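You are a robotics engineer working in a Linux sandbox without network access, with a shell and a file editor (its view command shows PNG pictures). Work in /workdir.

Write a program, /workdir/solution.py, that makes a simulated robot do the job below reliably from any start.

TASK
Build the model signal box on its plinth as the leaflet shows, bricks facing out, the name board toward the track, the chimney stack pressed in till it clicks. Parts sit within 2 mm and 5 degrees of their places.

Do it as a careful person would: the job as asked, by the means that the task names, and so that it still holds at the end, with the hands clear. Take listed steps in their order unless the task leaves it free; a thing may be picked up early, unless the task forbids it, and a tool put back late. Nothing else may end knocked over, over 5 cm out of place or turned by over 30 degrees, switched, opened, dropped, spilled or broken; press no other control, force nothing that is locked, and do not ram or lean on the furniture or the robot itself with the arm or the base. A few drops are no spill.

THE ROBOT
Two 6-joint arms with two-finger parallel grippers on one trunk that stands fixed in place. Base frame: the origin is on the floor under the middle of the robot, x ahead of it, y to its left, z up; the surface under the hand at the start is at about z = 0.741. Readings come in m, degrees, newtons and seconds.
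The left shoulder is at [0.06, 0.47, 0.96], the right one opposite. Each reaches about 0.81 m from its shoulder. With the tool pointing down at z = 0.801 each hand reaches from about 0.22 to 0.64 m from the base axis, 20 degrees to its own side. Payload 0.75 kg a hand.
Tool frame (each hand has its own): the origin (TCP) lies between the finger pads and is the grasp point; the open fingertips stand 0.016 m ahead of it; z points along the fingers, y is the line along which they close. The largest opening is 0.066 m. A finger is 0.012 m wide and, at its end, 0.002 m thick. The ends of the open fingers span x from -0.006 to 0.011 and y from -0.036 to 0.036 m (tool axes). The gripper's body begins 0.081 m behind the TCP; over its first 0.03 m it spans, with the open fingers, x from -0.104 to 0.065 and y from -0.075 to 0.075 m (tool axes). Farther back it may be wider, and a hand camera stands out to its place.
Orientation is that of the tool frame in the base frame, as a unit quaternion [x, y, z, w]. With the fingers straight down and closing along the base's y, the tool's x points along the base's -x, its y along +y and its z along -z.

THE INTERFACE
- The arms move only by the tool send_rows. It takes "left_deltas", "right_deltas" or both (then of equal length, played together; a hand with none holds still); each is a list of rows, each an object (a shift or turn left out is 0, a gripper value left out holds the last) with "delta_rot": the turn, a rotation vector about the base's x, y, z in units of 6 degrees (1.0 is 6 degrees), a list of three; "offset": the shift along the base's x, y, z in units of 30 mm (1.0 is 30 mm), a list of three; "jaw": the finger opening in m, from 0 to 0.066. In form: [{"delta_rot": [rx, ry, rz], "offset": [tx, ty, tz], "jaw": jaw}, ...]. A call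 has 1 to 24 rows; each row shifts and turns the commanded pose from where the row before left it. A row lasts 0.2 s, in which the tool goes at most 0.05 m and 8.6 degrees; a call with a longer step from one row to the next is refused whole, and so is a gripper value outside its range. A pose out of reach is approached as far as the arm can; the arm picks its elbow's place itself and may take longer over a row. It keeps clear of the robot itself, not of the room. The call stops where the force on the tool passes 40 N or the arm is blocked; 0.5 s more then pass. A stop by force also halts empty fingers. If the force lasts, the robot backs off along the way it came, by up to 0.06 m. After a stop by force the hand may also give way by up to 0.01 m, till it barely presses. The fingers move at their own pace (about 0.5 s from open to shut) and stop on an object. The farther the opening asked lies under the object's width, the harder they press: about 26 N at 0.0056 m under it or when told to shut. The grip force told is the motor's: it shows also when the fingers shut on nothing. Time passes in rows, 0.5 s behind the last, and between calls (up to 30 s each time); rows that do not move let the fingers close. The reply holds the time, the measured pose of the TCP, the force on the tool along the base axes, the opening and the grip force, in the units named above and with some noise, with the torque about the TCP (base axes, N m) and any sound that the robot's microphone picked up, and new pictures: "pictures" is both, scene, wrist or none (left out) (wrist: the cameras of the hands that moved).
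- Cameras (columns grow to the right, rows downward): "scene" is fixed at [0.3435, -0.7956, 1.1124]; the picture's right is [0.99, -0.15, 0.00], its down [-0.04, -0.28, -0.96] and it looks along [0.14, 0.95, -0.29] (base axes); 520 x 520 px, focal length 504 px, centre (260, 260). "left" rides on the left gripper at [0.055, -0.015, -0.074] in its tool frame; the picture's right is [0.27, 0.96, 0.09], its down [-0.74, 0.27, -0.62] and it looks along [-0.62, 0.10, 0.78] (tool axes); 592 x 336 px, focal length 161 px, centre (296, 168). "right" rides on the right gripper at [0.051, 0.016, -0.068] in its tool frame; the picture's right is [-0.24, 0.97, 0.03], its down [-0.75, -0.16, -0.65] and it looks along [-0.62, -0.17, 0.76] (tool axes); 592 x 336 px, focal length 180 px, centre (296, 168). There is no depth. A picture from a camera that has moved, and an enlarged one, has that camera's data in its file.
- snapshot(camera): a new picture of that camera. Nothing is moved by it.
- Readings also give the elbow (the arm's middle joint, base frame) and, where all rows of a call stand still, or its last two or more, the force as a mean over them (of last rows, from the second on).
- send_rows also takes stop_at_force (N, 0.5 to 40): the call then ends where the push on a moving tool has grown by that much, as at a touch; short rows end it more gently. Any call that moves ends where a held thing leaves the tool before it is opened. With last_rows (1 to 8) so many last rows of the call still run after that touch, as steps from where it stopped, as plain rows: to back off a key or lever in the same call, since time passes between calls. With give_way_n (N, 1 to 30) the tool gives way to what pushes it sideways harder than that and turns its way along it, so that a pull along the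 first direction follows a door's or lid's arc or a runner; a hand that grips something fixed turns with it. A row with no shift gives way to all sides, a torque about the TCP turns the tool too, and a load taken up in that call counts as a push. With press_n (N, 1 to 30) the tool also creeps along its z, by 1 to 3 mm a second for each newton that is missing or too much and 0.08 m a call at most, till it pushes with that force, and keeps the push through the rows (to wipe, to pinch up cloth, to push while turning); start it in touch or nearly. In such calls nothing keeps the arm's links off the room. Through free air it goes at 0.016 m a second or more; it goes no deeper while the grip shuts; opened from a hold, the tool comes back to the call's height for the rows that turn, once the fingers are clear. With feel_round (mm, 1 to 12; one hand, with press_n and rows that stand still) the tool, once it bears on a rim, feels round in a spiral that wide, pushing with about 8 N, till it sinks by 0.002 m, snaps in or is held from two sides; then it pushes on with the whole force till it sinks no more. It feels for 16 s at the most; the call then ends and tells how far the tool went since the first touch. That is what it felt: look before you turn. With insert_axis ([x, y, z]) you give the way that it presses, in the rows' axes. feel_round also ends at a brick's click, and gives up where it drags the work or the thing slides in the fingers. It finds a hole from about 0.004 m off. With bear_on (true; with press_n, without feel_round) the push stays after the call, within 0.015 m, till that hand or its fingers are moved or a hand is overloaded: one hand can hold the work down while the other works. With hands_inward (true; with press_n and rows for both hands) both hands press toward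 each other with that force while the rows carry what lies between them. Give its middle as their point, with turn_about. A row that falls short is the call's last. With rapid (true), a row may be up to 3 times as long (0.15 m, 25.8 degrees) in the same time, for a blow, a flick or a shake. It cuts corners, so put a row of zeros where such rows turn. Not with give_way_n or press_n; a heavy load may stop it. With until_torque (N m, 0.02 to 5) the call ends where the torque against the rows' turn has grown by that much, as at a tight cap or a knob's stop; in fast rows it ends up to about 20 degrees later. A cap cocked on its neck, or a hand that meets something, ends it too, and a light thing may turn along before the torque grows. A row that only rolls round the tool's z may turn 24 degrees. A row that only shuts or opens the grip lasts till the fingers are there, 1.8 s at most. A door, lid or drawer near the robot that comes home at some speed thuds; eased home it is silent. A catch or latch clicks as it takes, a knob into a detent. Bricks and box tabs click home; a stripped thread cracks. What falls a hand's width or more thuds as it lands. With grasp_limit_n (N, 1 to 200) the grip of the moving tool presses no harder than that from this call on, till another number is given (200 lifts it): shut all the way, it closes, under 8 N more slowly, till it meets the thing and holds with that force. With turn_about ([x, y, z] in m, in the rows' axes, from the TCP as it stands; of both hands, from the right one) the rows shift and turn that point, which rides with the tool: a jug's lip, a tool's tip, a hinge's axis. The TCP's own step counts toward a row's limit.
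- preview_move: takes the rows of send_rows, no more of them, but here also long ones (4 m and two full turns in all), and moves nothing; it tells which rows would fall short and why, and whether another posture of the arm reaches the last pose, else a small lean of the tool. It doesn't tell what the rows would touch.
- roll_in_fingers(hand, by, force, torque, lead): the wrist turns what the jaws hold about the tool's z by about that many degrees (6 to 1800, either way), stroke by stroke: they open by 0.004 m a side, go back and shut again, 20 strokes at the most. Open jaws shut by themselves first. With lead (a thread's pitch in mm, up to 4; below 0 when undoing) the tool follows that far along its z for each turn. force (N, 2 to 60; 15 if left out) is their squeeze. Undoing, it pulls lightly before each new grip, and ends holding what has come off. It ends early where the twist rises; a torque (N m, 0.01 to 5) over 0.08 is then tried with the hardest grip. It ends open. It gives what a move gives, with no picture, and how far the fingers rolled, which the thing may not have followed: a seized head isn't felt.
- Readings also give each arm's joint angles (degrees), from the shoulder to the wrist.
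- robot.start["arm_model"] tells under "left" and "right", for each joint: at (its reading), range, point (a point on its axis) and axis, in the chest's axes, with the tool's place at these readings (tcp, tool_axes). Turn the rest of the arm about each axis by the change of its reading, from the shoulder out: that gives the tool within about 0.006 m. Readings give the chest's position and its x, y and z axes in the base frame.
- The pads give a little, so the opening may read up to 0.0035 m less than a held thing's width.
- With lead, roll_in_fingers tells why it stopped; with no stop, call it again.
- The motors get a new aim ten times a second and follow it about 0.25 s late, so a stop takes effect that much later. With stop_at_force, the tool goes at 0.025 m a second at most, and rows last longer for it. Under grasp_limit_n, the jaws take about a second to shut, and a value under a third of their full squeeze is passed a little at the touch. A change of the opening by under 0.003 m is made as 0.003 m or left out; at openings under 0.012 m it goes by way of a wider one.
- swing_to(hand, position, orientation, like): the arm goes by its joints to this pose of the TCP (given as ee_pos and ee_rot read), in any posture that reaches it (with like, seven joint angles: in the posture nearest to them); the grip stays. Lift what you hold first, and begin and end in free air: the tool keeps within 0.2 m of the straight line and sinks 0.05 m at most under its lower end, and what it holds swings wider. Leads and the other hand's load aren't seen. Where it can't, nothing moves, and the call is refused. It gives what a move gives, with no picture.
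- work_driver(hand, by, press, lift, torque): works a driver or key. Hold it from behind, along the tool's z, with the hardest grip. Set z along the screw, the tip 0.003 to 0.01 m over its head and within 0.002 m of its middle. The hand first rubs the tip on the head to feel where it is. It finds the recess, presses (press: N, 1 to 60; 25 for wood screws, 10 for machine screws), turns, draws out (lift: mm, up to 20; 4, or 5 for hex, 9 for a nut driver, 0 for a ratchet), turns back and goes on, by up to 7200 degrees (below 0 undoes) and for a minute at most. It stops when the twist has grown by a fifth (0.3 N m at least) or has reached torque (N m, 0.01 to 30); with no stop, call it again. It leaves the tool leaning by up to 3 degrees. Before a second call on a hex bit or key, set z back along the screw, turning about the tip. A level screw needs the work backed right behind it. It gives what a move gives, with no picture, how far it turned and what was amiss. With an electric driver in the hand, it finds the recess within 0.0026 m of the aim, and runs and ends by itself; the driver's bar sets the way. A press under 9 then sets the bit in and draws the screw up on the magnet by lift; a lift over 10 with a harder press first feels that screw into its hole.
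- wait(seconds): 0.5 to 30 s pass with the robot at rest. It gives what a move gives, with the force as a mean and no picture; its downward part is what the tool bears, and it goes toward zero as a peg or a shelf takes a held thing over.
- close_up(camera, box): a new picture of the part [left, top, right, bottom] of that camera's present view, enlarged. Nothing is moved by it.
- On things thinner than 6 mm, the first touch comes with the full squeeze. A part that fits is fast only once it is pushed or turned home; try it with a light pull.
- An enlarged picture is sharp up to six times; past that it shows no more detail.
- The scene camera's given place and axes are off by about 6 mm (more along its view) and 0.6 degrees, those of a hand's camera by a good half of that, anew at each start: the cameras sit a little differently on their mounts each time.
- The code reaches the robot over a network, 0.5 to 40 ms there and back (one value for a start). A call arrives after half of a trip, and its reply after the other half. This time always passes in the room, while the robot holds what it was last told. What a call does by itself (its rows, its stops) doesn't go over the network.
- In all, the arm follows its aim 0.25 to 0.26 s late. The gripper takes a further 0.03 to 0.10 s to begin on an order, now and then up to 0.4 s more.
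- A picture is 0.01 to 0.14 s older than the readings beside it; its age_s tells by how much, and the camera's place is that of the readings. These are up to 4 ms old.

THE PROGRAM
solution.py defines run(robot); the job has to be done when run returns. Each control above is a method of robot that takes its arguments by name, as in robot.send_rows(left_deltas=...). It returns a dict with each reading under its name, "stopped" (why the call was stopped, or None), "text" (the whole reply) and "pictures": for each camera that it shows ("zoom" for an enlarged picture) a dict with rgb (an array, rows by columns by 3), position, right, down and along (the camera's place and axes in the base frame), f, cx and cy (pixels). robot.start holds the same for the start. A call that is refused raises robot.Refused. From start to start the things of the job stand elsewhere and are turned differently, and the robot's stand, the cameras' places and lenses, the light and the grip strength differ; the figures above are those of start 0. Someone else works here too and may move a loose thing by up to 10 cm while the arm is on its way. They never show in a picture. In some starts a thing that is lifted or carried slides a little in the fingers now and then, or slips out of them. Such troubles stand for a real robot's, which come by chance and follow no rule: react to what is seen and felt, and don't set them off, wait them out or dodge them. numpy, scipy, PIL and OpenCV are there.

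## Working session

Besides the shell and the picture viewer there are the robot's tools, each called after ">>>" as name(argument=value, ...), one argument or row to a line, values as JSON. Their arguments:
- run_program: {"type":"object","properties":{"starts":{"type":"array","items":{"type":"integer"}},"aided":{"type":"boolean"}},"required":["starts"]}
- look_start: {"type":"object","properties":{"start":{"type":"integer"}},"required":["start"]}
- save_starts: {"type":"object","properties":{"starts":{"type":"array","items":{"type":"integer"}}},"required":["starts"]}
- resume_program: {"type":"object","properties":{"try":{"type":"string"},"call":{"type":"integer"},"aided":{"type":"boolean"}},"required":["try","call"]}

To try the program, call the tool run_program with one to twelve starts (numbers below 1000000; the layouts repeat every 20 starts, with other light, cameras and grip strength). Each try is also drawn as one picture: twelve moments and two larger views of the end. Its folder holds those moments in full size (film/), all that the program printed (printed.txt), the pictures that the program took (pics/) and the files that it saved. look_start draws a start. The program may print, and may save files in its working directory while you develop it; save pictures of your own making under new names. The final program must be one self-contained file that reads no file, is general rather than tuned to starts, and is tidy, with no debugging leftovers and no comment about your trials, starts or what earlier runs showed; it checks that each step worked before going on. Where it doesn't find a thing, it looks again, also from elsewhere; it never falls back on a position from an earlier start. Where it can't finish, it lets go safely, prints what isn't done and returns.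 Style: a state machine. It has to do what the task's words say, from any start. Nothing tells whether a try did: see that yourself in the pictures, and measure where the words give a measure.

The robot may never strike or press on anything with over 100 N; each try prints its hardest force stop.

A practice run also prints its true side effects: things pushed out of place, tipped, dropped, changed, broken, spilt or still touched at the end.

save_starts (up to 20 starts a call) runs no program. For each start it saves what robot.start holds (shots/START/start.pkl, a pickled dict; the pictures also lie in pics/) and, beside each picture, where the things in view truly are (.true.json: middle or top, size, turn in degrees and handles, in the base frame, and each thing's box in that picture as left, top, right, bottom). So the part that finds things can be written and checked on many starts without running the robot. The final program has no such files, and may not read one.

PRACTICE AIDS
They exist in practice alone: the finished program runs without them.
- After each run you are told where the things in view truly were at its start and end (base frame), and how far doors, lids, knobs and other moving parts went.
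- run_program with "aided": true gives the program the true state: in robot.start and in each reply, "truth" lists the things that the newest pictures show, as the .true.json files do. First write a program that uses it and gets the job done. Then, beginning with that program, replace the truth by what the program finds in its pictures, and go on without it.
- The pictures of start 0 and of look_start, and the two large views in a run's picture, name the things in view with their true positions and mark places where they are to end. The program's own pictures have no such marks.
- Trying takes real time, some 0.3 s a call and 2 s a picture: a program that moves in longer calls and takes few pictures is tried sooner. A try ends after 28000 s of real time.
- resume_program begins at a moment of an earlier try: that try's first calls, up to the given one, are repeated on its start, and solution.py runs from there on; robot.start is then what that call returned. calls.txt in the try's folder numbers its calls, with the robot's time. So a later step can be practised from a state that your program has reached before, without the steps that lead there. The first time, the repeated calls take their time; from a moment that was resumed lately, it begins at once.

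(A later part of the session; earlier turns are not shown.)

```bash
cd /workdir && cat src/00_head.py src/10_geometry.py src/20_kit.py
```

```text
"""Builds the model signal box on its plinth.

Both arms are first calibrated against the plinth with their own cameras. Then a state machine
takes the parts in the leaflet's order: it finds one, plans a grasp, picks it up, measures how it
lies in the fingers, feeds it into its seat and checks in pictures that it sits there.

Lengths are in millimetres. A pose is a 4 x 4 matrix, in the base frame unless said otherwise.
"""

import copy
import dataclasses
import enum
import functools
import itertools

import cv2
import numpy as np
from scipy.spatial import ConvexHull
from scipy.spatial.transform import Rotation


# ---------------------------------------------------------------------------------------------
# Rigid motions
# ---------------------------------------------------------------------------------------------

X, Y, Z = np.eye(3)


def unit(v):
    v = np.asarray(v, float)
    return v / np.maximum(np.linalg.norm(v, axis=-1, keepdims=True), 1e-12)


def rot(vector):
    return cv2.Rodrigues(np.asarray(vector, float))[0]


def rotvec(R):
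    return Rotation.from_matrix(R).as_rotvec()


def pose(R=np.eye(3), p=(0, 0, 0)):
    T = np.eye(4)
    T[:3, :3], T[:3, 3] = R, p
    return T


def shift(p):
    return pose(p=p)


def turn(axis, degrees):
    return pose(rot(np.asarray(axis) * np.radians(degrees)))


def inv(T):
    return pose(T[:3, :3].T, -T[:3, :3].T @ T[:3, 3])


def apply(T, points):
    if T.ndim > 2:
        return points @ T[..., :3, :3].swapaxes(-1, -2) + T[..., None, :3, 3]
    return np.asarray(points, float) @ T[:3, :3].T + T[:3, 3]


def twist(T):
    """A small motion as shift and rotation vector."""
    return np.r_[T[:3, 3], rotvec(T[:3, :3])]


def untwist(v):
    return pose(rot(v[3:]), v[:3])


def angle(A, B):
    """The turn between two poses, in degrees."""
    return np.degrees(np.arccos(np.clip((np.sum(A[:3, :3] * B[:3, :3]) - 1) / 2, -1, 1)))


def apart(A, B):
    return np.linalg.norm(A[:3, 3] - B[:3, 3])


def about(point, R):
    return pose(R, point - R @ point)


def between(A, B, steps):
    """Evenly spaced poses that lead from one pose to another."""
    swing = rotvec(B[:3, :3] @ A[:3, :3].T)
    return [pose(rot(swing * t) @ A[:3, :3], A[:3, 3] + t * (B[:3, 3] - A[:3, 3]))
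            for t in np.arange(1, steps + 1) / steps]


# ---------------------------------------------------------------------------------------------
# Shapes made of convex solids
# ---------------------------------------------------------------------------------------------

class Solid:
    """The hull of some corners. Trim shows in pictures, but neither hides nor hits anything."""

    def __init__(self, corners, material, trim=False):
        self.corners = np.array(corners, float)
        self.material = MATERIALS.index(material)
        planes = ConvexHull(self.corners).equations
        self.planes = planes[np.unique(planes.round(5) + 0.0, axis=0, return_index=True)[1]]
        self.on = np.abs(self.planes[:, :3] @ self.corners.T + self.planes[:, 3:]) < 1e-4
        self.paint = np.ptp(self.corners, axis=0).min() < 0.35
        self.trim = trim or self.paint

    def edges(self):
        for i, j in itertools.combinations(range(len(self.planes)), 2):
            shared = self.corners[self.on[i] & self.on[j]]
            if len(shared) == 2:
                yield shared[0], shared[1], self.planes[i, :3], self.planes[j, :3]


def box(xs, ys, zs, material, trim=False):
    """A block; a single number stands for a span from minus to plus that much."""
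    spans = [(-s, s) if np.isscalar(s) else s for s in (xs, ys, zs)]
    return Solid(list(itertools.product(*spans)), material, trim)


def drum(radius, zs, material, at=(0, 0), trim=False):
    ring = np.arange(16) * np.pi / 8
    return Solid([(at[0] + radius * np.cos(a), at[1] + radius * np.sin(a), z)
                  for a in ring for z in zs], material, trim)


def holed(xs, ys, zs, holes, material):
    """A slab with rectangular holes (xs, ys), cut into blocks."""
    cuts = sorted({*xs, *(x for hole in holes for x in hole[0])})
    blocks = []
    for strip in zip(cuts, cuts[1:]):
        stops = sorted([*ys, *(y for hx, hy in holes if hx[0] < np.mean(strip) < hx[1] for y in hy)])
        blocks += [box(strip, span, zs, material) for span in zip(stops[::2], stops[1::2])]
    return blocks


class Shape:
    """A union of solids, with the edges and surface points that can show in a picture."""

    def __init__(self, solids, spacing):
        self.solids = solids
        runs = [run for solid in solids for edge in solid.edges() for run in self._runs(solid, *edge)]
        self.ends, self.inward, self.normals, self.sides = (np.array(c) for c in zip(*runs))
        surface = [np.concatenate(c) for c in zip(*(self._surface(s, spacing) for s in solids))]
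        mixed = np.argsort(np.arange(len(surface[0])) * 0.618034 % 1)
        self.points, self.facing, self.materials = (c[mixed] for c in surface)
        bulk = [s for s in solids if not s.trim]
        self.hulls = [s.planes for s in bulk]
        self.lumps = [s.corners for s in bulk]
        corners = np.concatenate(self.lumps)
        self.corners = corners[ConvexHull(corners).vertices]
        self.low, self.high = corners.min(0), corners.max(0)
        self.middle = (self.low + self.high) / 2
        self.radius = np.linalg.norm(self.high - self.low) / 2

    def scaled(self, factor):
        other = copy.copy(self)
        for name in ('ends', 'points', 'corners', 'low', 'high', 'middle', 'radius'):
            setattr(other, name, getattr(self, name) * factor)
        other.hulls = [planes * [1, 1, 1, factor] for planes in self.hulls]
        other.lumps = [corners * factor for corners in self.lumps]
        return other

    def _material_at(self, points, paint):
        found = np.full(len(points), -1)
        low, high = points.min(0), points.max(0)
        for s in self.solids:
            if (paint or not s.paint) and (s.corners.min(0) < high).all() and (s.corners.max(0) > low).all():
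                found[(points @ s.planes[:, :3].T + s.planes[:, 3]).max(1) < 0] = s.material
        return found

    def _runs(self, solid, a, b, n1, n2):
        """The stretches of a solid's edge that are edges of the union too. Each comes with the
        direction, normal and material of the face on either side."""
        length = np.linalg.norm(b - a)
        if length < 0.6:
            return
        count = int(min(length * 2, 200)) + 1
        p = a + np.outer((np.arange(count) + 0.5) / count, b - a)
        d1, d2 = unit(n1 * (n1 @ n2) - n2), unit(n2 * (n1 @ n2) - n1)
        if solid.paint:
            if abs(n2[np.ptp(solid.corners, axis=0).argmin()]) > 0.9:
                n1, d1 = n2, d2
            probes = [p + 0.1 * d1 + 0.1 * n1, p - 0.1 * d1 - 0.4 * n1]
        else:
            probes = [p + 0.1 * (u * d + v * n) for d, n in ((d1, n1), (d2, n2))
                      for u, v in ((1, 1), (-1, 1), (-1, -1))]
        kinds = zip(*(self._material_at(q, False) for q in probes))
        own, done = solid.material, 0
        for kind, group in itertools.groupby(kinds):
            ends = a + np.outer(np.array([done, done := done + len(list(group))]) / count, b - a)
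            if solid.paint:
                if kind[0] < 0 <= kind[1]:
                    yield ends, (d1, -d1), (n1, n1), (own, kind[1])
            elif kind[0] < 0 and kind[3] < 0:
                yield ends, (d1, d2), (n1, n2), (own, own)
            elif kind[0] < 0 or kind[3] < 0:
                d, n, above, beyond = (d1, n1, *kind[1:3]) if kind[0] < 0 else (d2, n2, *kind[4:])
                if above >= 0:
                    yield ends, (d, n), (n, d), (own, above)
                elif beyond > own:
                    yield ends, (d, -d), (n, n), (own, beyond)

    def _surface(self, solid, spacing):
        points, normals = [], []
        for plane, on in zip(solid.planes, solid.on):
            face = solid.corners[on]
            u = unit(min(face[1:] - face[0], key=np.linalg.norm))
            axes = np.array([u, np.cross(plane[:3], u)])
            flat = (face - face[0]) @ axes.T
            count = int(np.prod(np.ptp(flat, axis=0)) / spacing ** 2 + 0.5)
            spread = (0.5 + np.outer(np.arange(count), [0.7548777, 0.5698403])) % 1
            points.append(face[0] + (flat.min(0) + spread * np.ptp(flat, axis=0)) @ axes)
            normals.append(np.tile(plane[:3], (count, 1)))
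        p, n = np.concatenate(points), np.concatenate(normals)
        keep = (p @ solid.planes[:, :3].T + solid.planes[:, 3]).max(1, initial=-1) < 1e-3
        if len(p):
            keep &= self._material_at(p + 0.02 * n, True) < 0
        return p[keep], n[keep], np.full(keep.sum(), solid.material)

    def hides(self, points, eye):
        """Whether the shape lies between each point and the eye."""
        hidden = np.zeros(len(points), bool)
        reach = np.linalg.norm(eye - points, axis=1)
        rays = (eye - points) / reach[:, None]
        to_middle = self.middle - points
        along = np.clip(np.sum(to_middle * rays, 1), 0, reach)
        near = np.flatnonzero(np.linalg.norm(to_middle - along[:, None] * rays, axis=1) < self.radius)
        if len(near):
            p, r, far = points[near].T, rays[near].T, reach[near]
            for planes in self.hulls:
                rate = planes[:, :3] @ r + 1e-12
                t = -(planes[:, :3] @ p + planes[:, 3:] + 0.03) / rate
                enter = np.where(rate < 0, t, 0).max(0)
                leave = np.where(rate > 0, t, far).min(0)
                hidden[near[leave > np.maximum(enter, 0) + 0.05]] = True
        return hidden

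    def distance(self, points):
        """About how far each point is from the shape; below zero inside it."""
        return np.min([(planes[:, :3] @ points.T + planes[:, 3:]).max(0) for planes in self.hulls], 0)


class Body:
    """A shape at a pose."""

    def __init__(self, shape, T):
        self.shape, self.T = shape, T

    @property
    def middle(self):
        return apply(self.T, self.shape.middle)

    def hides(self, points, eye):
        back = inv(self.T)
        return self.shape.hides(apply(back, points), apply(back, eye))

    def distance(self, points):
        return self.shape.distance(apply(inv(self.T), points))


# ---------------------------------------------------------------------------------------------
# The kit at its full size. Each part has x along the track, y away from it and z up from its foot.
# ---------------------------------------------------------------------------------------------

BOX_X, BOX_Y, GROUND = -22, 13, 14     # middle of the building and top of the plinth
PIT = ((32.2, 78.8), (4.7, 21.3))
STOVE_SOCKET, DESK_SOCKET = ((-38.8, -25.2), (2.2, 15.8)), ((3.7, 24.3), (3.2, 15.8))
LEVER_SOCKET = ((-29.3, 17.3), (-15.8, -3.2))
CHIMNEY_SOCKET = ((-38.25, -25.75), (3.75, 16.25))

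# Redness, blueness and brightness of each material against the board's wood, then their spreads.
TONES = {
    'wood': (0, 0, 0, .03, .05, .17), 'table': (-.1, .21, -.08, .03, .04, .17),
    'rack': (.08, .03, -.5, .05, .06, .25), 'ballast': (-.1, .21, -.3, .04, .05, .2),
    'stone': (-.09, .17, -.05, .04, .05, .3), 'concrete': (-.09, .16, .08, .03, .04, .2),
    'grass': (-.4, -.2, -.46, .07, .08, .2), 'sleeper': (-.02, .17, -.65, .06, .05, .25),
    'steel': (-.1, .2, 0, .05, .06, .35), 'brick': (.2, .12, -.3, .16, .08, .33),
    'plaster': (-.17, .33, .5, .04, .06, .3), 'green': (-.48, -.02, -.65, .15, .12, .28),
    'deck': (.1, -.12, -.3, .05, .09, .25), 'iron': (-.14, .3, -.95, .06, .08, .25),
    'cream': (-.09, .12, .2, .04, .06, .3), 'sign': (.35, .28, -.5, .25, .1, .4),
    'slate': (-.2, .36, -.62, .04, .05, .22), 'ridge': (.25, .13, -.39, .12, .08, .2),
    'lead': (-.18, .35, -.15, .05, .06, .25), 'tread': (.13, -.02, -.5, .1, .08, .38),
    'walnut': (.13, .09, -.55, .08, .07, .25), 'drawer': (.15, -.04, -.25, .07, .08, .28),
    'paper': (-.13, .23, .35, .04, .04, .15), 'pot': (.33, .03, -.35, .12, .12, .3),
    'stack': (.37, .18, -.35, .22, .09, .28), 'yellow': (.05, -.7, -.2, .1, .5, .35),
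    'red': (.7, .25, -.55, .4, .25, .3), 'blue': (-.45, .8, -.5, .25, .35, .3),
    'shade': (-.08, .1, -1, .12, .1, .35), 'finger': (-.14, .3, -.85, .06, .08, .4),
}
MATERIALS = list(TONES)
# Each material has two looks: lit from above, and darker and warmer on a side or in shadow.
LOOK_TONES = np.array([np.add(tone[:3], side) for tone in TONES.values() for side in (0, (.05, -.11, -.55))])
LOOK_SPREADS = np.array([np.multiply(tone[3:], side) for tone in TONES.values() for side in (1, 1.3)])


def mirrored(span):
    return (-span[1], -span[0]), span


def board_solids():
    solids = [box(320, (-102, 188), (-11, 0), 'wood')]
    for x, y, half in ((-195, -32, 15), (-275, -32, 15), (-235, 48, 40), (-235, 118, 40)):
        solids += [box((x - half, x + half), np.add(y, rail), (0, 9), 'rack') for rail in mirrored((2, 8))]
    return solids


def plinth_solids():
    solids = [box(95, 57, (0, 8), 'stone'), *holed((-95, 95), (-57, 57), (8, GROUND), [PIT], 'ballast'),
              box(95, (42, 57), (GROUND, GROUND + 0.2), 'grass'),
              box((-63, 19), (-3, 29), (GROUND, GROUND + 0.1), 'concrete')]
    pier = (((41, 44.8), (12, 15.85)), ((41, 44.8), (20.15, 24)), ((44.8, 53), (15.85, 24)),
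            ((49.15, 53), (12, 15.85)))
    solids += [box(np.add(BOX_X, x), np.add(BOX_Y, y), (GROUND, 62), 'brick')
               for xs, ys in pier for x in mirrored(xs) for y in mirrored(ys)]
    solids += [box((x - 1.55, x + 1.6), (-53, -23), (GROUND, 14.6), 'sleeper', True)
               for x in -93 + 8.25 * np.arange(23)]
    return solids + [box(95, (y - 0.6, y + 0.6), (14.6, 16.3), 'steel', True) for y in (-46.75, -29.25)]


def window(x, z, half):
    panes = [box(np.add(x, xs), (-2.1, -2), np.add(z, zs), 'iron')
             for xs in mirrored((0.5, half - 1.2)) for zs in mirrored((0.5, half + 1))]
    stones = [box((x - half - 1.5, x + half + 1.5), (-2.7, -1.7), zs, 'stone', True)
              for zs in ((z - half - 4.5, z - half - 2.4), (z + half + 2, z + half + 5.4))]
    return [box((x - half, x + half), (-2, -1.7), (z - half - 2.4, z + half + 2), 'cream'),
            *panes, *stones]


def wall_solids(half, *fittings):
    return [box(half, 1.7, (0, 47.7), 'brick'), box(half - 4, (1.7, 1.8), (0, 47.7), 'plaster'), *fittings]


def floor_solids():
    sockets = [STOVE_SOCKET, DESK_SOCKET, LEVER_SOCKET]
    return [box(40.5, 15.5, (0, 6), 'shade'), box(53, 24, (6, 10), 'green'),
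            *holed((-48.7, 48.7), (-19.7, 19.7), (10, 16), sockets, 'deck'),
            *(box(*socket, (10, 10.1), 'iron') for socket in sockets)]


def cabin_solids():
    solids = []
    for zs, material in (((0, 18), 'cream'), ((18, 20), 'green'), ((43, 50), 'cream')):
        solids += holed((-52, 52), (-23, 23), zs, [((-49, 49), (-20, 20))], material)
    for ys in mirrored((20, 23.02)):
        solids += [box((x - 1.4, x + 1.4), ys, (0, 49.8), 'green') for x in (-30, -10, 10, 30)]
    for xs in mirrored((49, 52.02)):
        solids += [box(xs, ys, (0, 49.8), 'green') for ys in (1.5, *mirrored((20, 23.02)))]
    return solids + [box(32, (-24, -23), (6, 16), 'sign', True), box((52, 52.4), 8, (2, 42), 'green', True)]


def roof_solids():
    slopes = [(x, y, 10) for x in (-57, 57) for y in (-28, 28)] + [(-32, 0, 26), (32, 0, 26)]
    return [box(48, 19, (0, 6), 'shade'), box(57, 28, (6, 10), 'green'), Solid(slopes, 'slate'),
            box(33, 1.5, (25.2, 27.8), 'ridge'),
            *holed((-41.5, -22.5), (0.5, 19.5), (12, 33), [CHIMNEY_SOCKET], 'lead')]


def stair_solids():
    outline = ((-23, 6), (23, 6), (23, 10), (-13, 58), (-23, 58))
    solids = [box(23, 8, (0, 6), 'stone'), box((-23, -12), 6.5, (56.5, 58), 'tread')]
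    solids += [Solid([(x, y, z) for x, z in outline for y in ys], 'green') for ys in mirrored((6.5, 8))]
    flight = ((22, 6), (22.9, 10), (-12.2, 56.8), (-17, 56.8))
    return solids + [Solid([(x, y, z) for x, z in flight for y in (-6.5, 6.5)], 'tread')]


def lever_solids():
    solids = [box(23, 6, (0, 17), 'iron')]
    colours = 'yellow red red blue iron blue red yellow'.split()
    for x, colour in zip(np.linspace(-19, 19, 8), colours):
        solids += [box((x - 1, x + 1), 1.2, (17, 30), colour),
                   box((x - 0.7, x + 0.7), 0.7, (30, 35), 'steel')]
    return solids


def desk_solids():
    drawers = [box(8, ys, (z, z + 4.2), 'drawer') for ys in mirrored((6, 6.2)) for z in (9, 14, 19)]
    return [box(10, 6, (0, 25), 'walnut'), box(6, 4, (25, 25.3), 'paper'), *drawers]


def stove_solids():
    return [box(6.5, 6.5, (0, 7), 'iron'), drum(6.25, (7, 25), 'iron'), drum(2, (25, 40), 'iron')]


def chimney_solids():
    shaft = [(x * h, y * h, z) for x in (-1, 1) for y in (-1, 1) for h, z in ((5, 0), (6, 1), (6, 22.5))]
    return [Solid(shaft, 'stack'), box(7, 7, (22.5, 25), 'stone'), drum(2.6, (25, 33), 'pot')]


@dataclasses.dataclass(frozen=True)
class Part:
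    """How a part looks, where it goes and how it can be handled."""

    solids: list
    parent: str          # what it is seated in
    seat: np.ndarray     # its pose there
    depth: float         # how far it slides in
    foot: tuple          # half the length and width of what slides in
    grips: tuple         # closing axis, width and places at which it can be pinched
    rests: tuple         # the directions of the sides on which it can lie, but for its foot
    folds: int = 1       # it looks the same after this fraction of a turn
    early: float = 3     # how far short of its seat it may be let go
    inset: tuple = (2.2, 2.2)    # how far inside the seat's corner its lowest corner first dips in
    tilt: tuple = (8, 8)         # the slopes of its foot at that moment, in degrees
    skew: float = 0              # and by how many degrees its far end is turned away from that corner's side
    corners: tuple = ((1, 1), (1, -1), (-1, 1), (-1, -1))


def wall(half, x, y, yaw, *fittings):
    grips = [(Y, 3.4, [(a * half, 0, z) for a in (0, -0.25, 0.25) for z in (37, 42)])]
    if 2 * half < 50:
        grips.append((X, 2 * half, [(0, 0, 42)]))
    return Part(wall_solids(half, *fittings), 'plinth', shift((BOX_X + x, BOX_Y + y, GROUND)) @ turn(Z, yaw), 48,
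                (half, 1.7), tuple(grips), (Y, -Y), early=18, inset=(1.3, 1.2), tilt=(90 / half, 6), skew=16 / half)


PARTS = {
    'flue wall': wall(44.3, 0, 18, 180, box((26, 42), (-6, -1.7), (12, 47.7), 'brick')),
    'two-window wall': wall(44.3, 0, -18, 0, *window(-20, 25.5, 8), *window(20, 25.5, 8)),
    'one-window wall': wall(15.3, 47, 0, 90, *window(0, 29.5, 6)),
    'door wall': wall(15.3, -47, 0, -90, box(8, (-2, -1.7), (0, 36), 'green'),
                      box(10, (-2.7, -1.7), (36, 40), 'stone', True)),
    'floor': Part(floor_solids(), 'plinth', shift((BOX_X, BOX_Y, 56)), 6, (40.5, 15.5),
                  ((Y, 48, [(0, 0, 8), (-15, 0, 8), (15, 0, 8)]),), (Z,), tilt=(1.8, 4)),
    'stairs': Part(stair_solids(), 'plinth', shift((55.5, 13, 8)), 6, (23, 8),
                   ((Y, 16, [(-11, 0, 32), (-14, 0, 44), (-2, 0, 22)]),), (Y, -Y, -X),
                   inset=(1.8, 2), tilt=(4, 7), corners=((1, 1), (1, -1))),
    'desk': Part(desk_solids(), 'floor', shift((14, 9.5, 10)), 6, (10, 6),
                 ((Y, 12, [(0, 0, 17)]), (X, 20, [(0, 0, 17)])), (Y, X, Z), folds=2, tilt=(5, 8)),
    'stove': Part(stove_solids(), 'floor', shift((-32, 9, 10)), 6, (6.5, 6.5),
                  ((Y, 12.5, [(0, 0, 18)]), (X, 12.5, [(0, 0, 18)])), (Y,), folds=4),
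    'lever frame': Part(lever_solids(), 'floor', shift((-6, -9.5, 10)), 6, (23, 6),
                        ((Y, 12, [(0, 0, 13), (-6, 0, 13), (8, 0, 13)]), (X, 46, [(0, 0, 13)])), (Y, -Y),
                        tilt=(2.5, 8)),
    'cabin': Part(cabin_solids(), 'floor', shift((0, 0, 10)), 6, (49, 20),
                  ((Y, 46, [(0, 0, 43), (-20, 0, 43), (20, 0, 43)]),
                   (X, 3, [(-50.5, 0, 44), (50.5, 0, 44)])),
                  (Y, -Y, Z), inset=(-2.2, -1.8), tilt=(1.5, 3.5), corners=((1, 1), (-1, 1))),
    'roof': Part(roof_solids(), 'cabin', shift((0, 0, 44)), 6, (48, 19),
                 ((Y, 56, [(0, 0, 8), (-15, 0, 8), (15, 0, 8)]),), (Z + Y / 2, Z - Y / 2),
                 inset=(1.5, 1.5), tilt=(1.5, 3.5)),
    'chimney': Part(chimney_solids(), 'roof', shift((-32, 10, 25)), 8, (6, 6),
                    ((Y, 12, [(0, 0, 17)]), (X, 12, [(0, 0, 17)])), (Y,), folds=4, inset=(1.8, 1.8), early=4),
}
GROUNDS = {'table': ([box(420, (-170, 240), (-12, -11), 'table')], 12),
           'board': (board_solids(), 8), 'plinth': (plinth_solids(), 3)}


@functools.cache
def full_size(name):
    return Shape(PARTS[name].solids, 1.2) if name in PARTS else Shape(*GROUNDS[name])
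```

```bash
cd /workdir && cat src/30_vision.py
```

```text
# ---------------------------------------------------------------------------------------------
# Matching shapes with pictures
# ---------------------------------------------------------------------------------------------

def sample(image, pixels):
    """The image's values at an array of pixel positions; zero outside it."""
    flat = np.asarray(pixels, np.float32).reshape(len(pixels), -1, 2)
    return cv2.remap(image, flat, None, cv2.INTER_LINEAR).reshape(pixels.shape[:-1] + image.shape[2:])


class View:
    """A picture, its camera's pose and lens, and the pieces of the robot that stand in its way."""

    def __init__(self, rgb, f, centre, T, blockers=()):
        self.rgb, self.f, self.centre, self.T = rgb, f, centre, T
        self.blockers = list(blockers)
        self.size = np.array(rgb.shape[1::-1])
        self.cast = np.zeros(3, np.float32)
        self.free = np.ones(rgb.shape[:2], np.float32)
        self._cache = {}

    def _cached(self, key, make):
        if key not in self._cache:
            self._cache[key] = make()
        return self._cache[key]

    @property
    def eye(self):
        return self.T[:3, 3]

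    @property
    def smooth(self):
        return self._cached('smooth', lambda: cv2.GaussianBlur(self.rgb.astype(np.float32), (0, 0), 0.7))

    @property
    def tones(self):
        """Redness, blueness and brightness, on a log scale."""
        mix = np.array([[1, -1, 0], [0, -1, 1], [1 / 3, 1 / 3, 1 / 3]])
        return self._cached('tones', lambda: cv2.transform(np.log(self.smooth + 10), mix))

    def project(self, points):
        q = apply(inv(self.T), points)
        return q[..., :2] / np.maximum(q[..., 2:], 0.01) * self.f + self.centre

    def pixels_per_mm(self, point):
        return self.f / max((point - self.eye) @ self.T[:3, 2], 1)

    def frames(self, points, border=3):
        pixels = self.project(points)
        return ((pixels > border) & (pixels < self.size - 1 - border)).all(-1)

    def sees(self, points, bodies):
        seen = np.ones(len(points), bool)
        for body in bodies:
            seen[seen] = ~body.hides(points[seen], self.eye)
        return seen

    def reduced(self, factor):
        """The same view with pixels about that many times as large."""
        factor = 2 ** (max(round(2 * np.log2(factor)), 0) / 2)

        def make():
            rgb, free = (cv2.resize(image, None, fx=1 / factor, fy=1 / factor, interpolation=cv2.INTER_AREA)
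                         for image in (self.rgb, self.free))
            small = View(rgb, self.f / factor, (self.centre + 0.5) / factor - 0.5, self.T)
            small.cast, small.free = self.cast, free
            return small

        small = self._cached(factor, make)
        small.T, small.blockers = self.T, self.blockers
        return small

    def mask(self, bodies):
        """Leaves the pixels that these bodies and the blockers cover out of all searches."""
        self.free = np.ones_like(self.free)
        for body in (*self.blockers, *bodies):
            for corners in body.shape.lumps:
                pixels = self.project(apply(body.T, corners))
                outline = cv2.convexHull(np.clip(pixels, -3e4, 3e4).round().astype(np.int32))
                cv2.fillConvexPoly(self.free, outline, 0)
        self.free = cv2.erode(self.free, np.ones((5, 5)))
        self._cache.clear()

    def balance(self, bodies):
        """Finds the picture's exposure and colour cast from the bodies that it is known to show."""
        differences = []
        for body in bodies:
            points, looks, _ = facets(self, body, bodies, 6000, True)
            if len(points):
                pixels = self.project(points)
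                differences += list((sample(self.tones, pixels) - LOOK_TONES[looks])[sample(self.free, pixels) > 0.9])
        if len(differences) < 10:
            differences = self.tones[self.free > 0][::20] - LOOK_TONES[0]
        self.cast = np.median(differences, 0).astype(np.float32)
        self._cache.clear()

    def _likeness(self, look):
        def make():
            spread = LOOK_SPREADS[look]
            mix = np.c_[np.diag(1 / spread), -(LOOK_TONES[look] + self.cast) / spread]
            distance = cv2.transform(np.square(cv2.transform(self.tones, mix)), np.ones((1, 3)))
            return np.float32(1 / spread.prod()) / np.square(np.square(1 + distance / 6))

        return self._cached(('likeness', look), make)

    def evidence(self, look):
        """From 1 where a pixel has that look to -1 where it has that of the board or the table."""
        def make():
            own = self._likeness(look)
            ground = sum(self._likeness(k) for k in range(4) if k // 2 != look // 2)
            return (own - ground - 20) / (own + ground + 40) * self.free

        return self._cached(('evidence', look), make)

    @property
    def grain(self):
        """The strength of the edges, as a vector at twice the angle of their normal."""
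        def make():
            image = np.log(self.smooth + 25)
            gx, gy = cv2.Sobel(image, -1, 1, 0), cv2.Sobel(image, -1, 0, 1)
            xx, xy, yy = (cv2.transform(m, np.ones((1, 3))) for m in (gx * gx, gx * gy, gy * gy))
            return np.dstack([xx - yy, 2 * xy]) * (self.free / (xx + yy + 0.5))[..., None]

        return self._cached('grain', make)


def facets(view, body, bodies, most, framed):
    """Points of the body's surface that face the camera, with their looks and apparent areas."""
    shape = body.shape
    points, normals = apply(body.T, shape.points[:most]), shape.facing[:most] @ body.T[:3, :3].T
    slant = np.sum(normals * unit(view.eye - points), 1)
    keep = (slant > 0.15) & (view.frames(points) if framed else True)
    keep[keep] = view.sees(points[keep], bodies)
    looks = 2 * shape.materials[:most] + (normals[:, 2] < 0.5)
    return points[keep], looks[keep], slant[keep]


class Outline:
    """Pieces of a body's edges, each some pixels long, that a view can see past the given bodies."""

    def __init__(self, view, body, bodies, length, framed=True):
        shape = body.shape
        ends = apply(body.T, shape.ends)
        span = np.linalg.norm(np.diff(view.project(ends), axis=1)[:, 0], axis=1)
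        count = np.where(span > 2.5, np.clip(np.round(span / length), 1, 150), 0).astype(int)
        k = np.repeat(np.arange(len(count)), count)
        steps = (ends[k, 1] - ends[k, 0]) / count[k, None]
        points = ends[k, 0] + steps * (np.arange(len(k)) - (np.cumsum(count) - count)[k] + 0.5)[:, None]
        normals = shape.normals[k] @ body.T[:3, :3].T
        facing = np.einsum('nkj,nj->nk', normals, view.eye - points) > 0
        bend = np.sum(normals[:, 0] * normals[:, 1], 1)
        rounded = (bend > 0.9) & (bend < 0.999) & facing.all(1)
        keep = facing.any(1) & ~rounded & (view.frames(points, 4) if framed else True)
        keep[keep] = view.sees(points[keep], bodies)
        self.points, self.runs = points[keep], k[keep]
        self.pixels = view.project(self.points)
        self.along = (view.project(self.points + 0.01 * steps[keep]) - self.pixels) * 100
        self.across = unit(self.along) @ np.array([[0, 1], [-1, 0]])
        crease = facing[keep].all(1) & (shape.sides[self.runs, 0] == shape.sides[self.runs, 1])
        self.weights = np.minimum(np.linalg.norm(self.along, axis=1) / length, 1) * np.where(crease, 0.5, 1)

    def steps_nearby(self, view, reach):
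        """The steps in colour across each piece: how far off they lie and how clear they are."""
        across, along = np.arange(-reach - 2, reach + 3), np.linspace(-0.4, 0.4, 5)
        grid = (self.pixels[:, None, None] + self.along[:, None, None] * along[:, None, None]
                + self.across[:, None, None] * across[:, None])
        profile = sample(view.smooth, np.clip(grid, 0, view.size - 1)).mean(1)
        slope = np.linalg.norm((profile[:, 2:] - profile[:, :-2]) / (profile.mean(1, keepdims=True) + 25), axis=2)
        before, at, after = slope[:, :-2], slope[:, 1:-1], slope[:, 2:]
        peak = (at >= before) & (at > after) & (at > 0.04)
        fraction = np.where(peak, 0.5 * (before - after) / np.minimum(before - 2 * at + after, -1e-6), 0)
        return across[2:-2] + fraction, np.where(peak, at / (at + 0.15), 0)


def sweep(views, body, offsets, step, others=()):
    """How well the body matches the views, in colours and edges, at each of these offsets."""
    total, weight = np.zeros(len(offsets)), np.full(len(offsets), 0.3)
    for whole in views:
        inside = np.flatnonzero(whole.frames(body.middle + offsets,
                                             -0.5 * body.shape.radius * whole.pixels_per_mm(body.middle)))
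        if not len(inside):
            continue
        view = whole.reduced(step * whole.pixels_per_mm(body.middle) / 2)
        lens = np.array([[view.f, 0, view.centre[0]], [0, view.f, view.centre[1]], [0, 0, 1]]) @ view.T[:3, :3].T
        moves = (offsets[inside] @ lens.T).astype(np.float32)

        def read(image, points):
            rays = ((points - view.eye) @ lens.T).astype(np.float32)
            u, v, w = (rays[:, i, None] + moves[:, i] for i in range(3))
            w = np.maximum(w, 1)
            return cv2.remap(image, u / w, v / w, cv2.INTER_LINEAR)

        points, looks, areas = facets(view, body, (body, *others), 400, False)
        length = max(3.0, body.shape.radius * view.pixels_per_mm(body.middle) / 6)
        outline = Outline(view, body, (body, *others), length, False)
        if len(points) < 3 or len(outline.points) < 3:
            continue
        colour = sum(areas[looks == k] @ read(view.evidence(k), points[looks == k]) for k in set(looks))
        nx, ny = outline.across.T
        wanted = np.c_[nx * nx - ny * ny, 2 * nx * ny] * (outline.weights / outline.weights.sum())[:, None]
        edges = np.einsum('nmk,nk->m', read(view.grain, outline.points), wanted.astype(np.float32))
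        total[inside] += 0.5 * colour / areas.sum() + edges
        weight[inside] += read(view.free, points[::4]).mean(0)
    return total / weight


def square(u, v, reach, step):
    """Offsets on a grid along two directions, out to a circle."""
    marks = np.arange(-(reach // step), reach // step + 1) * step
    return np.array([a * u + b * v for a in marks for b in marks if np.hypot(a, b) <= reach + step / 2])


def scan(views, shapes, poses, offsets, step, others=()):
    """For each pose its best offset: scores and shifted poses, the best first."""
    found = []
    for T in poses:
        scores = sum(sweep(views, Body(shape, T), offsets, step, others) for shape in shapes)
        found.append((scores.max(), shift(offsets[scores.argmax()]) @ T))
    return sorted(found, key=lambda item: -item[0])


class Fit:
    """The common motion that lays some bodies' edges on those in the views. Beforehand it is known
    to about `spread` (three shifts, three turns in degrees) along and about the anchor's axes."""

    def __init__(self, views, bodies, others, anchor, spread, reaches=(6, 4, 3, 2), start=np.eye(4)):
        self.anchor, self.x = anchor, twist(inv(anchor) @ start @ anchor)
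        prior = np.diag(1 / np.r_[spread[:3], np.radians(spread[3:])] ** 2)
        self.information, self.share, self.count = prior, 0.0, 0.0
        for reach in reaches:
            rows = [row for view in views for body in bodies if (row := self._rows(view, body, bodies, others, reach))]
            if not rows:
                break
            slopes, offsets, clarity, weights = (np.concatenate(c) for c in zip(*rows))
            change, each = np.zeros(6), np.arange(len(slopes))
            for width in np.geomspace(reach / 2, max(reach / 5, 0.6), 6):
                votes = clarity / (1 + ((offsets - (slopes @ change)[:, None]) / width) ** 2 / 2) ** 2
                best = votes.argmax(1)
                trust = votes[each, best] * weights / width ** 2
                self.information = slopes.T * trust @ slopes + prior
                change = np.linalg.solve(self.information, slopes.T @ (trust * offsets[each, best]) - prior @ self.x)
            self.x = twist(untwist(change) @ untwist(self.x))
            self.count = weights.sum()
            self.share = weights @ (votes[each, best] > 0.1) / self.count

    @property
    def motion(self):
        return self.anchor @ untwist(self.x) @ inv(self.anchor)

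    def _rows(self, view, body, bodies, others, reach):
        moved = [Body(b.shape, self.motion @ b.T) for b in bodies]
        outline = Outline(view, moved[bodies.index(body)], (*view.blockers, *moved, *others), 12)
        if not len(outline.points):
            return None
        q = apply(inv(view.T), outline.points)
        pull = np.c_[outline.across, -np.sum(outline.across * q[:, :2], 1) / q[:, 2]] * (view.f / q[:, 2:])
        pull = pull @ view.T[:3, :3].T @ self.anchor[:3, :3]
        slopes = np.c_[pull, np.cross(apply(inv(self.anchor), outline.points), pull)]
        return slopes, *outline.steps_nearby(view, reach), outline.weights

    def doubt(self, points):
        """The largest uncertainty, in any direction, that is left in the places of these points."""
        covariance = np.linalg.inv(self.information)
        levers = [np.c_[np.eye(3), np.cross(np.eye(3), p).T] for p in apply(inv(self.anchor), points)]
        return max(np.sqrt(np.linalg.eigvalsh(lever @ covariance @ lever.T)[-1]) for lever in levers)


def best_fit(starts, *terms):
    """The best of the fits that begin with these motions; a very good one ends the search."""
    best = None
    for start in starts:
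        fit = Fit(*terms, start=start)
        if not best or fit.share > best.share + 0.01:
            best = fit
        if best.share > 0.85:
            break
    return best


def nudges(T, size):
    """No motion, then shifts either way along the axes of a pose."""
    return [np.eye(4), *(shift(sign * size * axis) for axis in T[:3, :3].T for sign in (1, -1))]
```

```bash
cd /workdir && cat src/40_arm.py src/50_site.py
```

```text
# ---------------------------------------------------------------------------------------------
# The gripper, in the tool's axes, with the origin between the ends of the fingers
# ---------------------------------------------------------------------------------------------

WIDE_OPEN = 66.0


def finger_shape(side):
    def slab(outline, thickest):
        return Solid([(x, side * y, z) for x, z in outline
                      for y in (-0.102 * z, min(1.75 - 0.437 * z, thickest))], 'finger')

    ring = np.arange(16) * np.pi / 8
    return Shape([slab([(-4.95, 0), (4.95, 0), (15.55, -53), (-24.1, -53)], 25),
                  slab([(-24.1, -53), (15, -53), (15, -72), (-31, -72)], 24.5),
                  slab(zip(12.1 + 12.2 * np.cos(ring), -67.1 + 12.2 * np.sin(ring)), 24),
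                  slab([(-23, -72), (17, -72), (17, -90), (-23, -90)], 27)], spacing=4)


FINGERS = {side: finger_shape(side) for side in (1, -1)}
CAMERA_OUTLINE = ((27, -100), (53, -82), (67, -96), (53, -110))
BRACKET_OUTLINE = ((-42, -155), (-42, -138), (-108, -110), (-126, -140), (-85, -160))
HAND = Shape([box((-23, 22), 77, (-121, -90), 'finger'), box((-42, 18), 25, (-230, -112), 'finger'),
              Solid([(x, y, z) for x, z in CAMERA_OUTLINE for y in (-28, 28)], 'finger'),
              Solid([(x, y, z) for x, z in BRACKET_OUTLINE for y in (-22, 22)], 'finger')], spacing=9)
FINGER_POINTS = np.array([(x, y, z) for z in (0, -2, -5, -8, -12, -16, -21, -27, -34, -42, -53, -65, -78)
                          for x in np.linspace(-5 + 0.36 * z, 5 - (0.2 if z > -55 else 0.3) * z, 4)
                          for y in (-0.1 * z, min(1.75 - 0.44 * z, 26))])
HAND_POINTS = np.concatenate([HAND.points[:260], *HAND.lumps])


def finger_points(opening):
    """Points on both fingers; for an array of openings, one set for each."""
    one = FINGER_POINTS + np.multiply.outer(opening, Y / 2)[..., None, :]
    return np.concatenate([one, one * (1, -1, 1)], -2)


def fingers_at(tool, opening):
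    return [Body(shape, tool @ shift(Y * side * opening / 2)) for side, shape in FINGERS.items()]


# ---------------------------------------------------------------------------------------------
# The arms
# ---------------------------------------------------------------------------------------------

UPPER_ARM, FOREARM, WRIST_TO_TCP, CRANK = 305.85, 300.0, 199.7, np.radians(11.23)
TCP_TO_TIPS = shift((3.5, 0, 16))
TOOL_AXES = np.array([[0, 0, 1], [0, 1, 0], [-1, 0, 0.0]])
DOWN = pose(np.diag([-1.0, 1, -1]))
JOINT_LOW, JOINT_HIGH = np.radians([[-120, -60, 30, -110, 12, -170], [120, 66, 165, 110, 120, 170]])
SAG = np.radians([0, 0.17, 0.08, 0.8, 0.2, 0])             # of each joint, for a newton metre of load
PLAY = np.radians([0.15, 0.85, 0.3, 0.2, 0.15, 0.2])       # by how much friction holds a joint back
SMALLEST_STEP = np.radians([0.03, 0.04, 0.06, 0.08, 0.08, 0.15])


class Trouble(Exception):
    """A step did not come out as it should have."""


class Blocked(Trouble):
    """An arm was stopped on its way."""


def spin(axis, angles):
    """Rotation matrices about a coordinate axis."""
    R = np.zeros(np.shape(angles) + (3, 3))
    a, b = (axis + 1) % 3, (axis + 2) % 3
    R[..., axis, axis] = 1
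    R[..., a, a] = R[..., b, b] = np.cos(angles)
    R[..., b, a], R[..., a, b] = np.sin(angles), -np.sin(angles)
    return R


def camera_pose(picture):
    axes = np.array([picture['right'], picture['down'], picture['along']]).T
    return pose(Rotation.from_matrix(axes).as_matrix(), np.array(picture['position']) * 1000)


class Arm:
    """One arm. `errors` tells how its readings are off: for each joint an offset, a sag under the
    arm's weight and two terms that go round with it; last, a shift and turn of the fingers."""

    ERROR_SPREADS = np.array([[0.05] * 6, [0, 0.005, 0.005, 0.015, 0.015, 0], [0.004] * 6, [0.004] * 6,
                              [0.7, 0.5, 1.2, 0.004, 0.004, 0.004]])

    def __init__(self, robot, name):
        self.robot, self.name = robot, name
        self.side = 1 if name == 'left' else -1
        self.shoulder = np.array([60.0, 470 * self.side, 960])
        self.errors = np.zeros_like(self.ERROR_SPREADS)
        self._take(robot.start)
        self.command = self.forward(self.q - SAG * self.loads(self.q))
        picture = robot.start['pictures'][name]
        self.mount = inv(self.reading @ TCP_TO_TIPS) @ camera_pose(picture)
        self.lag = np.zeros(6)
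        self.f, self.size = picture['f'], np.array(picture['rgb'].shape[1::-1])
        self.home = np.radians([-10 * self.side, -28, 95, 0, 80, 0])

    # Kinematics; all of it takes arrays of postures or poses as well.

    def _links(self, q):
        waist = spin(2, q[..., 0])
        elbow = self.shoulder + (waist @ spin(1, q[..., 1] + CRANK))[..., 2] * UPPER_ARM
        forearm = waist @ spin(1, q[..., 1] + q[..., 2] - np.pi / 2) @ spin(0, q[..., 3])
        hand = forearm @ spin(1, q[..., 4]) @ spin(0, q[..., 5]) @ TOOL_AXES
        return waist, elbow, forearm, elbow + forearm[..., 0] * FOREARM, hand

    def forward(self, q):
        *_, wrist, hand = self._links(q)
        T = np.zeros(q.shape[:-1] + (4, 4))
        T[..., :3, :3], T[..., :3, 3], T[..., 3, 3] = hand, wrist + hand[..., 2] * WRIST_TO_TCP, 1
        return T

    def inverse(self, T):
        x, y, z = np.moveaxis(T[..., :3, 3] - T[..., :3, 2] * WRIST_TO_TCP - self.shoulder, -1, 0)
        far = np.clip(np.sqrt(x * x + y * y + z * z), 10, UPPER_ARM + FOREARM - 4)
        waist = np.arctan2(y, x)
        upper = np.arctan2(np.hypot(x, y), z) - np.arccos((UPPER_ARM ** 2 + far ** 2 - FOREARM ** 2) / (2 * UPPER_ARM * far))
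        bend = np.arccos((far ** 2 - UPPER_ARM ** 2 - FOREARM ** 2) / (2 * UPPER_ARM * FOREARM))
        M = spin(1, np.pi / 2 - upper - bend) @ spin(2, -waist) @ T[..., :3, :3] @ TOOL_AXES.T
        return np.stack([waist, upper - CRANK, bend + CRANK, np.arctan2(M[..., 1, 0], -M[..., 2, 0]),
                         np.arccos(np.clip(M[..., 0, 0], -1, 1)), np.arctan2(M[..., 0, 1], M[..., 0, 2])], -1)

    def loads(self, q):
        """Roughly the torques that the arm's weight puts on its joints, in newton metres."""
        waist, elbow, forearm, wrist, hand = self._links(q)
        weights = ((self.shoulder / 3 + elbow / 1.5, 7.8), (0.35 * elbow + 0.65 * wrist, 6.9),
                   (wrist + 95 * hand[..., 2], 7.4))
        hinges = ((self.shoulder, waist[..., 1], 0), (elbow, waist[..., 1], 1), (wrist, forearm[..., 0], 2),
                  (wrist, forearm[..., 1], 2))
        torques = np.zeros(q.shape)
        for joint, (point, axis, first) in enumerate(hinges, 1):
            lever = sum((centre - point) * newtons for centre, newtons in weights[first:]) / 1000
            torques[..., joint] = lever[..., 0] * axis[..., 1] - lever[..., 1] * axis[..., 0]
        return torques

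    def _misreading(self, q):
        offset, sag, sine, cosine, _ = self.errors
        return offset + sag * self.loads(q) + sine * np.sin(q) + cosine * np.cos(q)

    def tool_at(self, q):
        return self.forward(q + self._misreading(q)) @ TCP_TO_TIPS @ untwist(self.errors[-1])

    def camera_at(self, q):
        return self.tool_at(q) @ self.mount

    def posture(self, tool):
        """The joint readings at which the fingers truly are at this pose."""
        true = self.inverse(tool @ inv(TCP_TO_TIPS @ untwist(self.errors[-1])))
        return true - self._misreading(true - self._misreading(true))

    def leeway(self, tool):
        """By how many degrees the joints stay inside their working ranges at this pose."""
        q = self.posture(tool)
        return np.degrees(np.minimum(q - JOINT_LOW, JOINT_HIGH - q).min(-1))

    @property
    def tool(self):
        return self.tool_at(self.q)

    def sight_pose(self, target, orientation, distance):
        """The pose with that orientation from which the camera sees the target clear of the fingers."""
        spot = apply(self.mount, distance * unit((0, -0.28 * self.size[1], self.f)))
        return pose(orientation[:3, :3], target - orientation[:3, :3] @ spot)

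    # Motion

    def _take(self, reply):
        self.reply = reply
        self.reading = pose(Rotation.from_quat(reply[self.name + '_ee_rot']).as_matrix(),
                            np.array(reply[self.name + '_ee_pos']) * 1000)
        self.q = self.inverse(self.reading)
        self.opening = reply[self.name + '_grip_width'] * 1000

    def _send(self, rows, **options):
        self._take(self.robot.send_rows(**{self.name + '_deltas': rows}, **options))
        if self.reply['stopped']:
            self.command = self.reading
            raise Blocked(f"the {self.name} arm stopped: {self.reply['stopped']}")

    @property
    def aim(self):
        """The posture that the motors are told to take."""
        return self.inverse(self.command)

    def drive(self, postures):
        """Gives the motors these postures as their aims, one for each row."""
        for first in range(0, len(postures), 24):
            rows = []
            for T in self.forward(np.array(postures[first:first + 24])):
                rows.append({'offset': ((T[:3, 3] - self.command[:3, 3]) / 30).tolist(),
                             'delta_rot': (np.degrees(rotvec(T[:3, :3] @ self.command[:3, :3].T)) / 6).tolist()})
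                self.command = T
            self._send(rows)

    def ramp(self, start, end, pace=30.0):
        """Postures from one to another, with the tool going about `pace` from each to the next."""
        fine = self.forward(np.linspace(start, end, 21))
        rows = max(max(apart(a, b) / pace, angle(a, b) / (pace / 4)) for a, b in zip(fine, fine[1:])) * 20
        return list(np.linspace(start, end, int(rows) + 2)[1:])

    def follow(self, tools, pace=30.0, rest=1, learn=0.0):
        """Moves through these poses and rests at the last. The aims lead the joints by their sag and
        friction; in free air, a share of the error that is left is learnt for the next move."""
        q, aims = self.q, [self.aim]
        for goal in map(self.posture, tools):
            lead = self.lag + PLAY * np.clip((goal - q) / SMALLEST_STEP, -1, 1)
            first, last = (posture + lead - SAG * self.loads(posture) for posture in (q, goal))
            aims += self.ramp(aims[-1], first) + self.ramp(first, last, pace)
            q = goal
        self.drive(aims[1:] + aims[-1:] * rest)
        self.lag = np.clip(self.lag + learn * (q - self.q), -0.03, 0.03)

    def grip(self, opening, force=200):
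        self._send([{'jaw': float(np.clip(opening, 0, WIDE_OPEN)) / 1000}], grasp_limit_n=force)


# ---------------------------------------------------------------------------------------------
# What is known of the work place
# ---------------------------------------------------------------------------------------------

class Relief:
    """A map of how high things stand, with a margin round each."""

    CELL, HALF = 1.0, 800

    def __init__(self, site, bodies):
        self.back = inv(site.T)
        x, y = np.meshgrid(*[np.arange(-self.HALF, self.HALF, dtype=np.float32)] * 2, sparse=True)
        low, high = site.board.shape.low, site.board.shape.high
        behind = np.clip((y - high[1] - 55) * 1.7, 0, 300)
        beside = np.clip((abs(x) - high[0] - 70) * 1.5, 0, 70)
        self.heights = np.maximum(behind, beside).astype(np.float32) + np.float32(low[2])
        for body in bodies:
            for corners in body.shape.lumps:
                self._stamp(apply(self.back @ body.T, corners))
        self._widened = {}

    def _stamp(self, corners):
        low = np.clip(np.floor(corners.min(0)[:2]).astype(int), -self.HALF, self.HALF - 1)
        high = np.clip(np.ceil(corners.max(0)[:2]).astype(int), -self.HALF, self.HALF - 1) + 1
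        x, y = np.meshgrid(np.arange(low[0], high[0]), np.arange(low[1], high[1]))
        planes = ConvexHull(corners).equations
        level = -(x[..., None] * planes[:, 0] + y[..., None] * planes[:, 1] + planes[:, 3] - 0.4)
        roofs = planes[:, 2] > -1e-3
        top = (level[..., roofs] / np.maximum(planes[roofs, 2], 1e-3)).min(-1)
        bottom = (level[..., ~roofs] / planes[~roofs, 2]).max(-1)
        cells = y + self.HALF, x + self.HALF
        self.heights[cells] = np.maximum(self.heights[cells], np.where(top > bottom, top, -np.inf))

    def headroom(self, points, margin):
        """How far each point is above the highest thing within the margin round it."""
        if margin not in self._widened:
            disc = cv2.getStructuringElement(cv2.MORPH_ELLIPSE, (2 * margin + 1,) * 2)
            self._widened[margin] = cv2.dilate(self.heights, disc)
        local = apply(self.back, points)
        cells = np.clip(local[..., :2].round().astype(int) + self.HALF, 0, 2 * self.HALF - 1)
        return local[..., 2] - self._widened[margin][cells[..., 1], cells[..., 0]]


class Site:
    """The board's pose, the kit's scale, the plinth, and the parts that have been found."""

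    def __init__(self):
        self.parts = {}
        self.built = []
        self.place(shift((400, 0, 750)) @ turn(Z, -90), 0.96)

    def place(self, T, scale):
        self.T, self.scale = T, scale
        self.shapes = {name: full_size(name).scaled(scale) for name in (*GROUNDS, *PARTS)}
        self.table, self.board, self.plinth = (Body(self.shapes[name], T) for name in ('table', 'board', 'plinth'))

    @property
    def building(self):
        return [self.plinth, *(self.parts[name] for name in self.built)]

    def seat(self, name):
        """Where a part belongs, going by where the part that holds it is."""
        part = PARTS[name]
        parent = self.parts[part.parent].T if part.parent in self.built else (
            self.seat(part.parent) if part.parent in PARTS else self.plinth.T)
        return parent @ pose(part.seat[:3, :3], part.seat[:3, 3] * self.scale)

    def bodies(self, but=None):
        return [self.board, self.plinth, *(body for name, body in self.parts.items() if name != but)]

    def relief(self, but=None):
        return Relief(self, self.bodies(but))


class Cameras:
    """Takes enlarged pictures, and finds from the plinth exactly where they were taken."""

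    def __init__(self, robot, site, arms):
        self.robot, self.site, self.arms = robot, site, arms
        self.lenses = {name: (p['f'], np.array([p['cx'], p['cy']]), np.array(p['rgb'].shape[1::-1]))
                       for name, p in robot.start['pictures'].items()}
        self.scene_pose = camera_pose(robot.start['pictures']['scene'])

    def pose_of(self, name):
        return self.scene_pose if name == 'scene' else self.arms[name].camera_at(self.arms[name].q)

    def window(self, name, centre, zoom, T=None):
        """A view of the part of the camera's picture round that pixel."""
        size = self.lenses[name][2]
        half = size / 2 / np.clip(zoom, 1, 6)
        centre = np.clip(centre, half, size - half)
        box_ = np.r_[centre - half, centre + half].round().astype(int).tolist()
        picture = self.robot.close_up(camera=name, box=box_)['pictures']['zoom']
        T = self.pose_of(name) if T is None else T
        blockers = []
        for arm in self.arms.values():
            if arm.name == name:
                blockers += fingers_at(T @ inv(arm.mount), arm.opening)
            elif name == 'scene':
                blockers += [Body(HAND, arm.tool), *fingers_at(arm.tool, arm.opening)]
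        view = View(np.asarray(picture['rgb']), picture['f'], np.array([picture['cx'], picture['cy']]) - 0.5, T, blockers)
        self.prepare(view)
        return view

    def prepare(self, view):
        view.mask([])
        view.balance([self.site.table, self.site.board, self.site.plinth])

    def whole(self, name):
        return self.window(name, self.lenses[name][1], 1)

    def close_on(self, name, points, T=None):
        """A view that just holds these points."""
        f, centre, size = self.lenses[name]
        q = apply(inv(self.pose_of(name) if T is None else T), points)
        pixels = np.clip(q[:, :2] / np.maximum(q[:, 2:], 1) * f + centre, 0, size)
        low, high = pixels.min(0), pixels.max(0)
        return self.window(name, (low + high) / 2, (size / (high - low + 10)).min(), T)

    def move_views(self, views, motion):
        """Corrects the views' poses so that the world seems to make that motion."""
        for view in views:
            view.T = inv(motion) @ view.T
            view.blockers = [Body(body.shape, inv(motion) @ body.T) for body in view.blockers]

    def home_in(self, view, reach, twist_reach, depths=(0,)):
        """Roughly corrects a view whose picture of the plinth may be that far off and turned."""
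        site = self.site
        ray = unit(site.plinth.middle - view.eye)
        u = unit(np.cross(ray, view.T[:3, 1]))
        step = max(reach / 20, 3)
        poses = [shift(ray * depth) @ about(site.plinth.middle, rot(ray * np.radians(a))) @ site.T
                 for a in np.arange(-(twist_reach // 2), twist_reach // 2 + 1) * 2 for depth in depths]
        offsets = square(u, np.cross(ray, u), reach, step)
        _, T = scan([view], [site.board.shape, site.plinth.shape], poses, offsets, 1.5 * step)[0]
        self.move_views([view], T @ inv(site.T))
        self.prepare(view)

    def register(self, views, bodies, spread, reaches=(4, 3, 2), others=()):
        """Corrects views taken from one place by the edges of bodies whose poses are known."""
        fit = best_fit(nudges(self.site.T, min(spread[0], 8)), views, bodies, others, views[0].T,
                       np.repeat(spread, 3), reaches)
        self.move_views(views, fit.motion)
        return fit


class Calibration:
    """Estimates the plinth's pose, the kit's scale and the arms' errors from sightings of the plinth."""

    UNMODELLED = np.diag(np.r_[[0.3] * 3, [0.002] * 3] ** 2)

    def __init__(self, site, arms):
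        self.site, self.arms = site, list(arms)
        self.start, self.start_scale = site.T, site.scale
        self.spreads = np.concatenate([[20, 20, 10, 0.03, 0.04], *[Arm.ERROR_SPREADS.ravel()] * len(self.arms)])
        self.x = np.zeros(len(self.spreads))
        self.sightings = {arm: [] for arm in self.arms}

    def add(self, arm, camera, information):
        seen = inv(self.site.T) @ camera
        seen[:3, 3] /= self.site.scale
        whiten = np.linalg.inv(np.linalg.cholesky(4 * np.linalg.inv(information) + self.UNMODELLED))
        self.sightings[arm].append((arm.q, seen, whiten))
        for _ in range(2):
            misfit = self._misfit(self.x)
            slopes = np.array([self._misfit(self.x + d) - misfit for d in np.eye(len(self.x)) * 1e-3]).T * 1e3
            weights = np.ones(len(misfit))
            for _ in range(6):
                normal = slopes.T * weights @ slopes + np.eye(len(self.x))
                change = -np.linalg.solve(normal, slopes.T @ (weights * misfit) + self.x)
                left = np.square(misfit + slopes @ change).reshape(-1, 6).mean(1)
                weights = np.repeat(1 / (1 + left / 4), 6)
            self.x += change
        self.site.place(*self._unpack(self.x))

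    def _unpack(self, x):
        values = x * self.spreads
        for arm, errors in zip(self.arms, values[5:].reshape(len(self.arms), -1, 6)):
            arm.errors = errors
        return self.start @ pose(rot(Z * values[3]), values[:3]), self.start_scale + values[4]

    def _misfit(self, x):
        T, scale = self._unpack(x)
        misfits = []
        for arm, sightings in self.sightings.items():
            if sightings:
                q, seen, whiten = (np.array(c) for c in zip(*sightings))
                seen[:, :3, 3] *= scale
                off = np.linalg.inv(arm.camera_at(q)) @ T @ seen
                misfits += list(np.einsum('nij,nj->ni', whiten, np.c_[off[:, :3, 3], rotvec(off[:, :3, :3])]))
        return np.concatenate(misfits)
```

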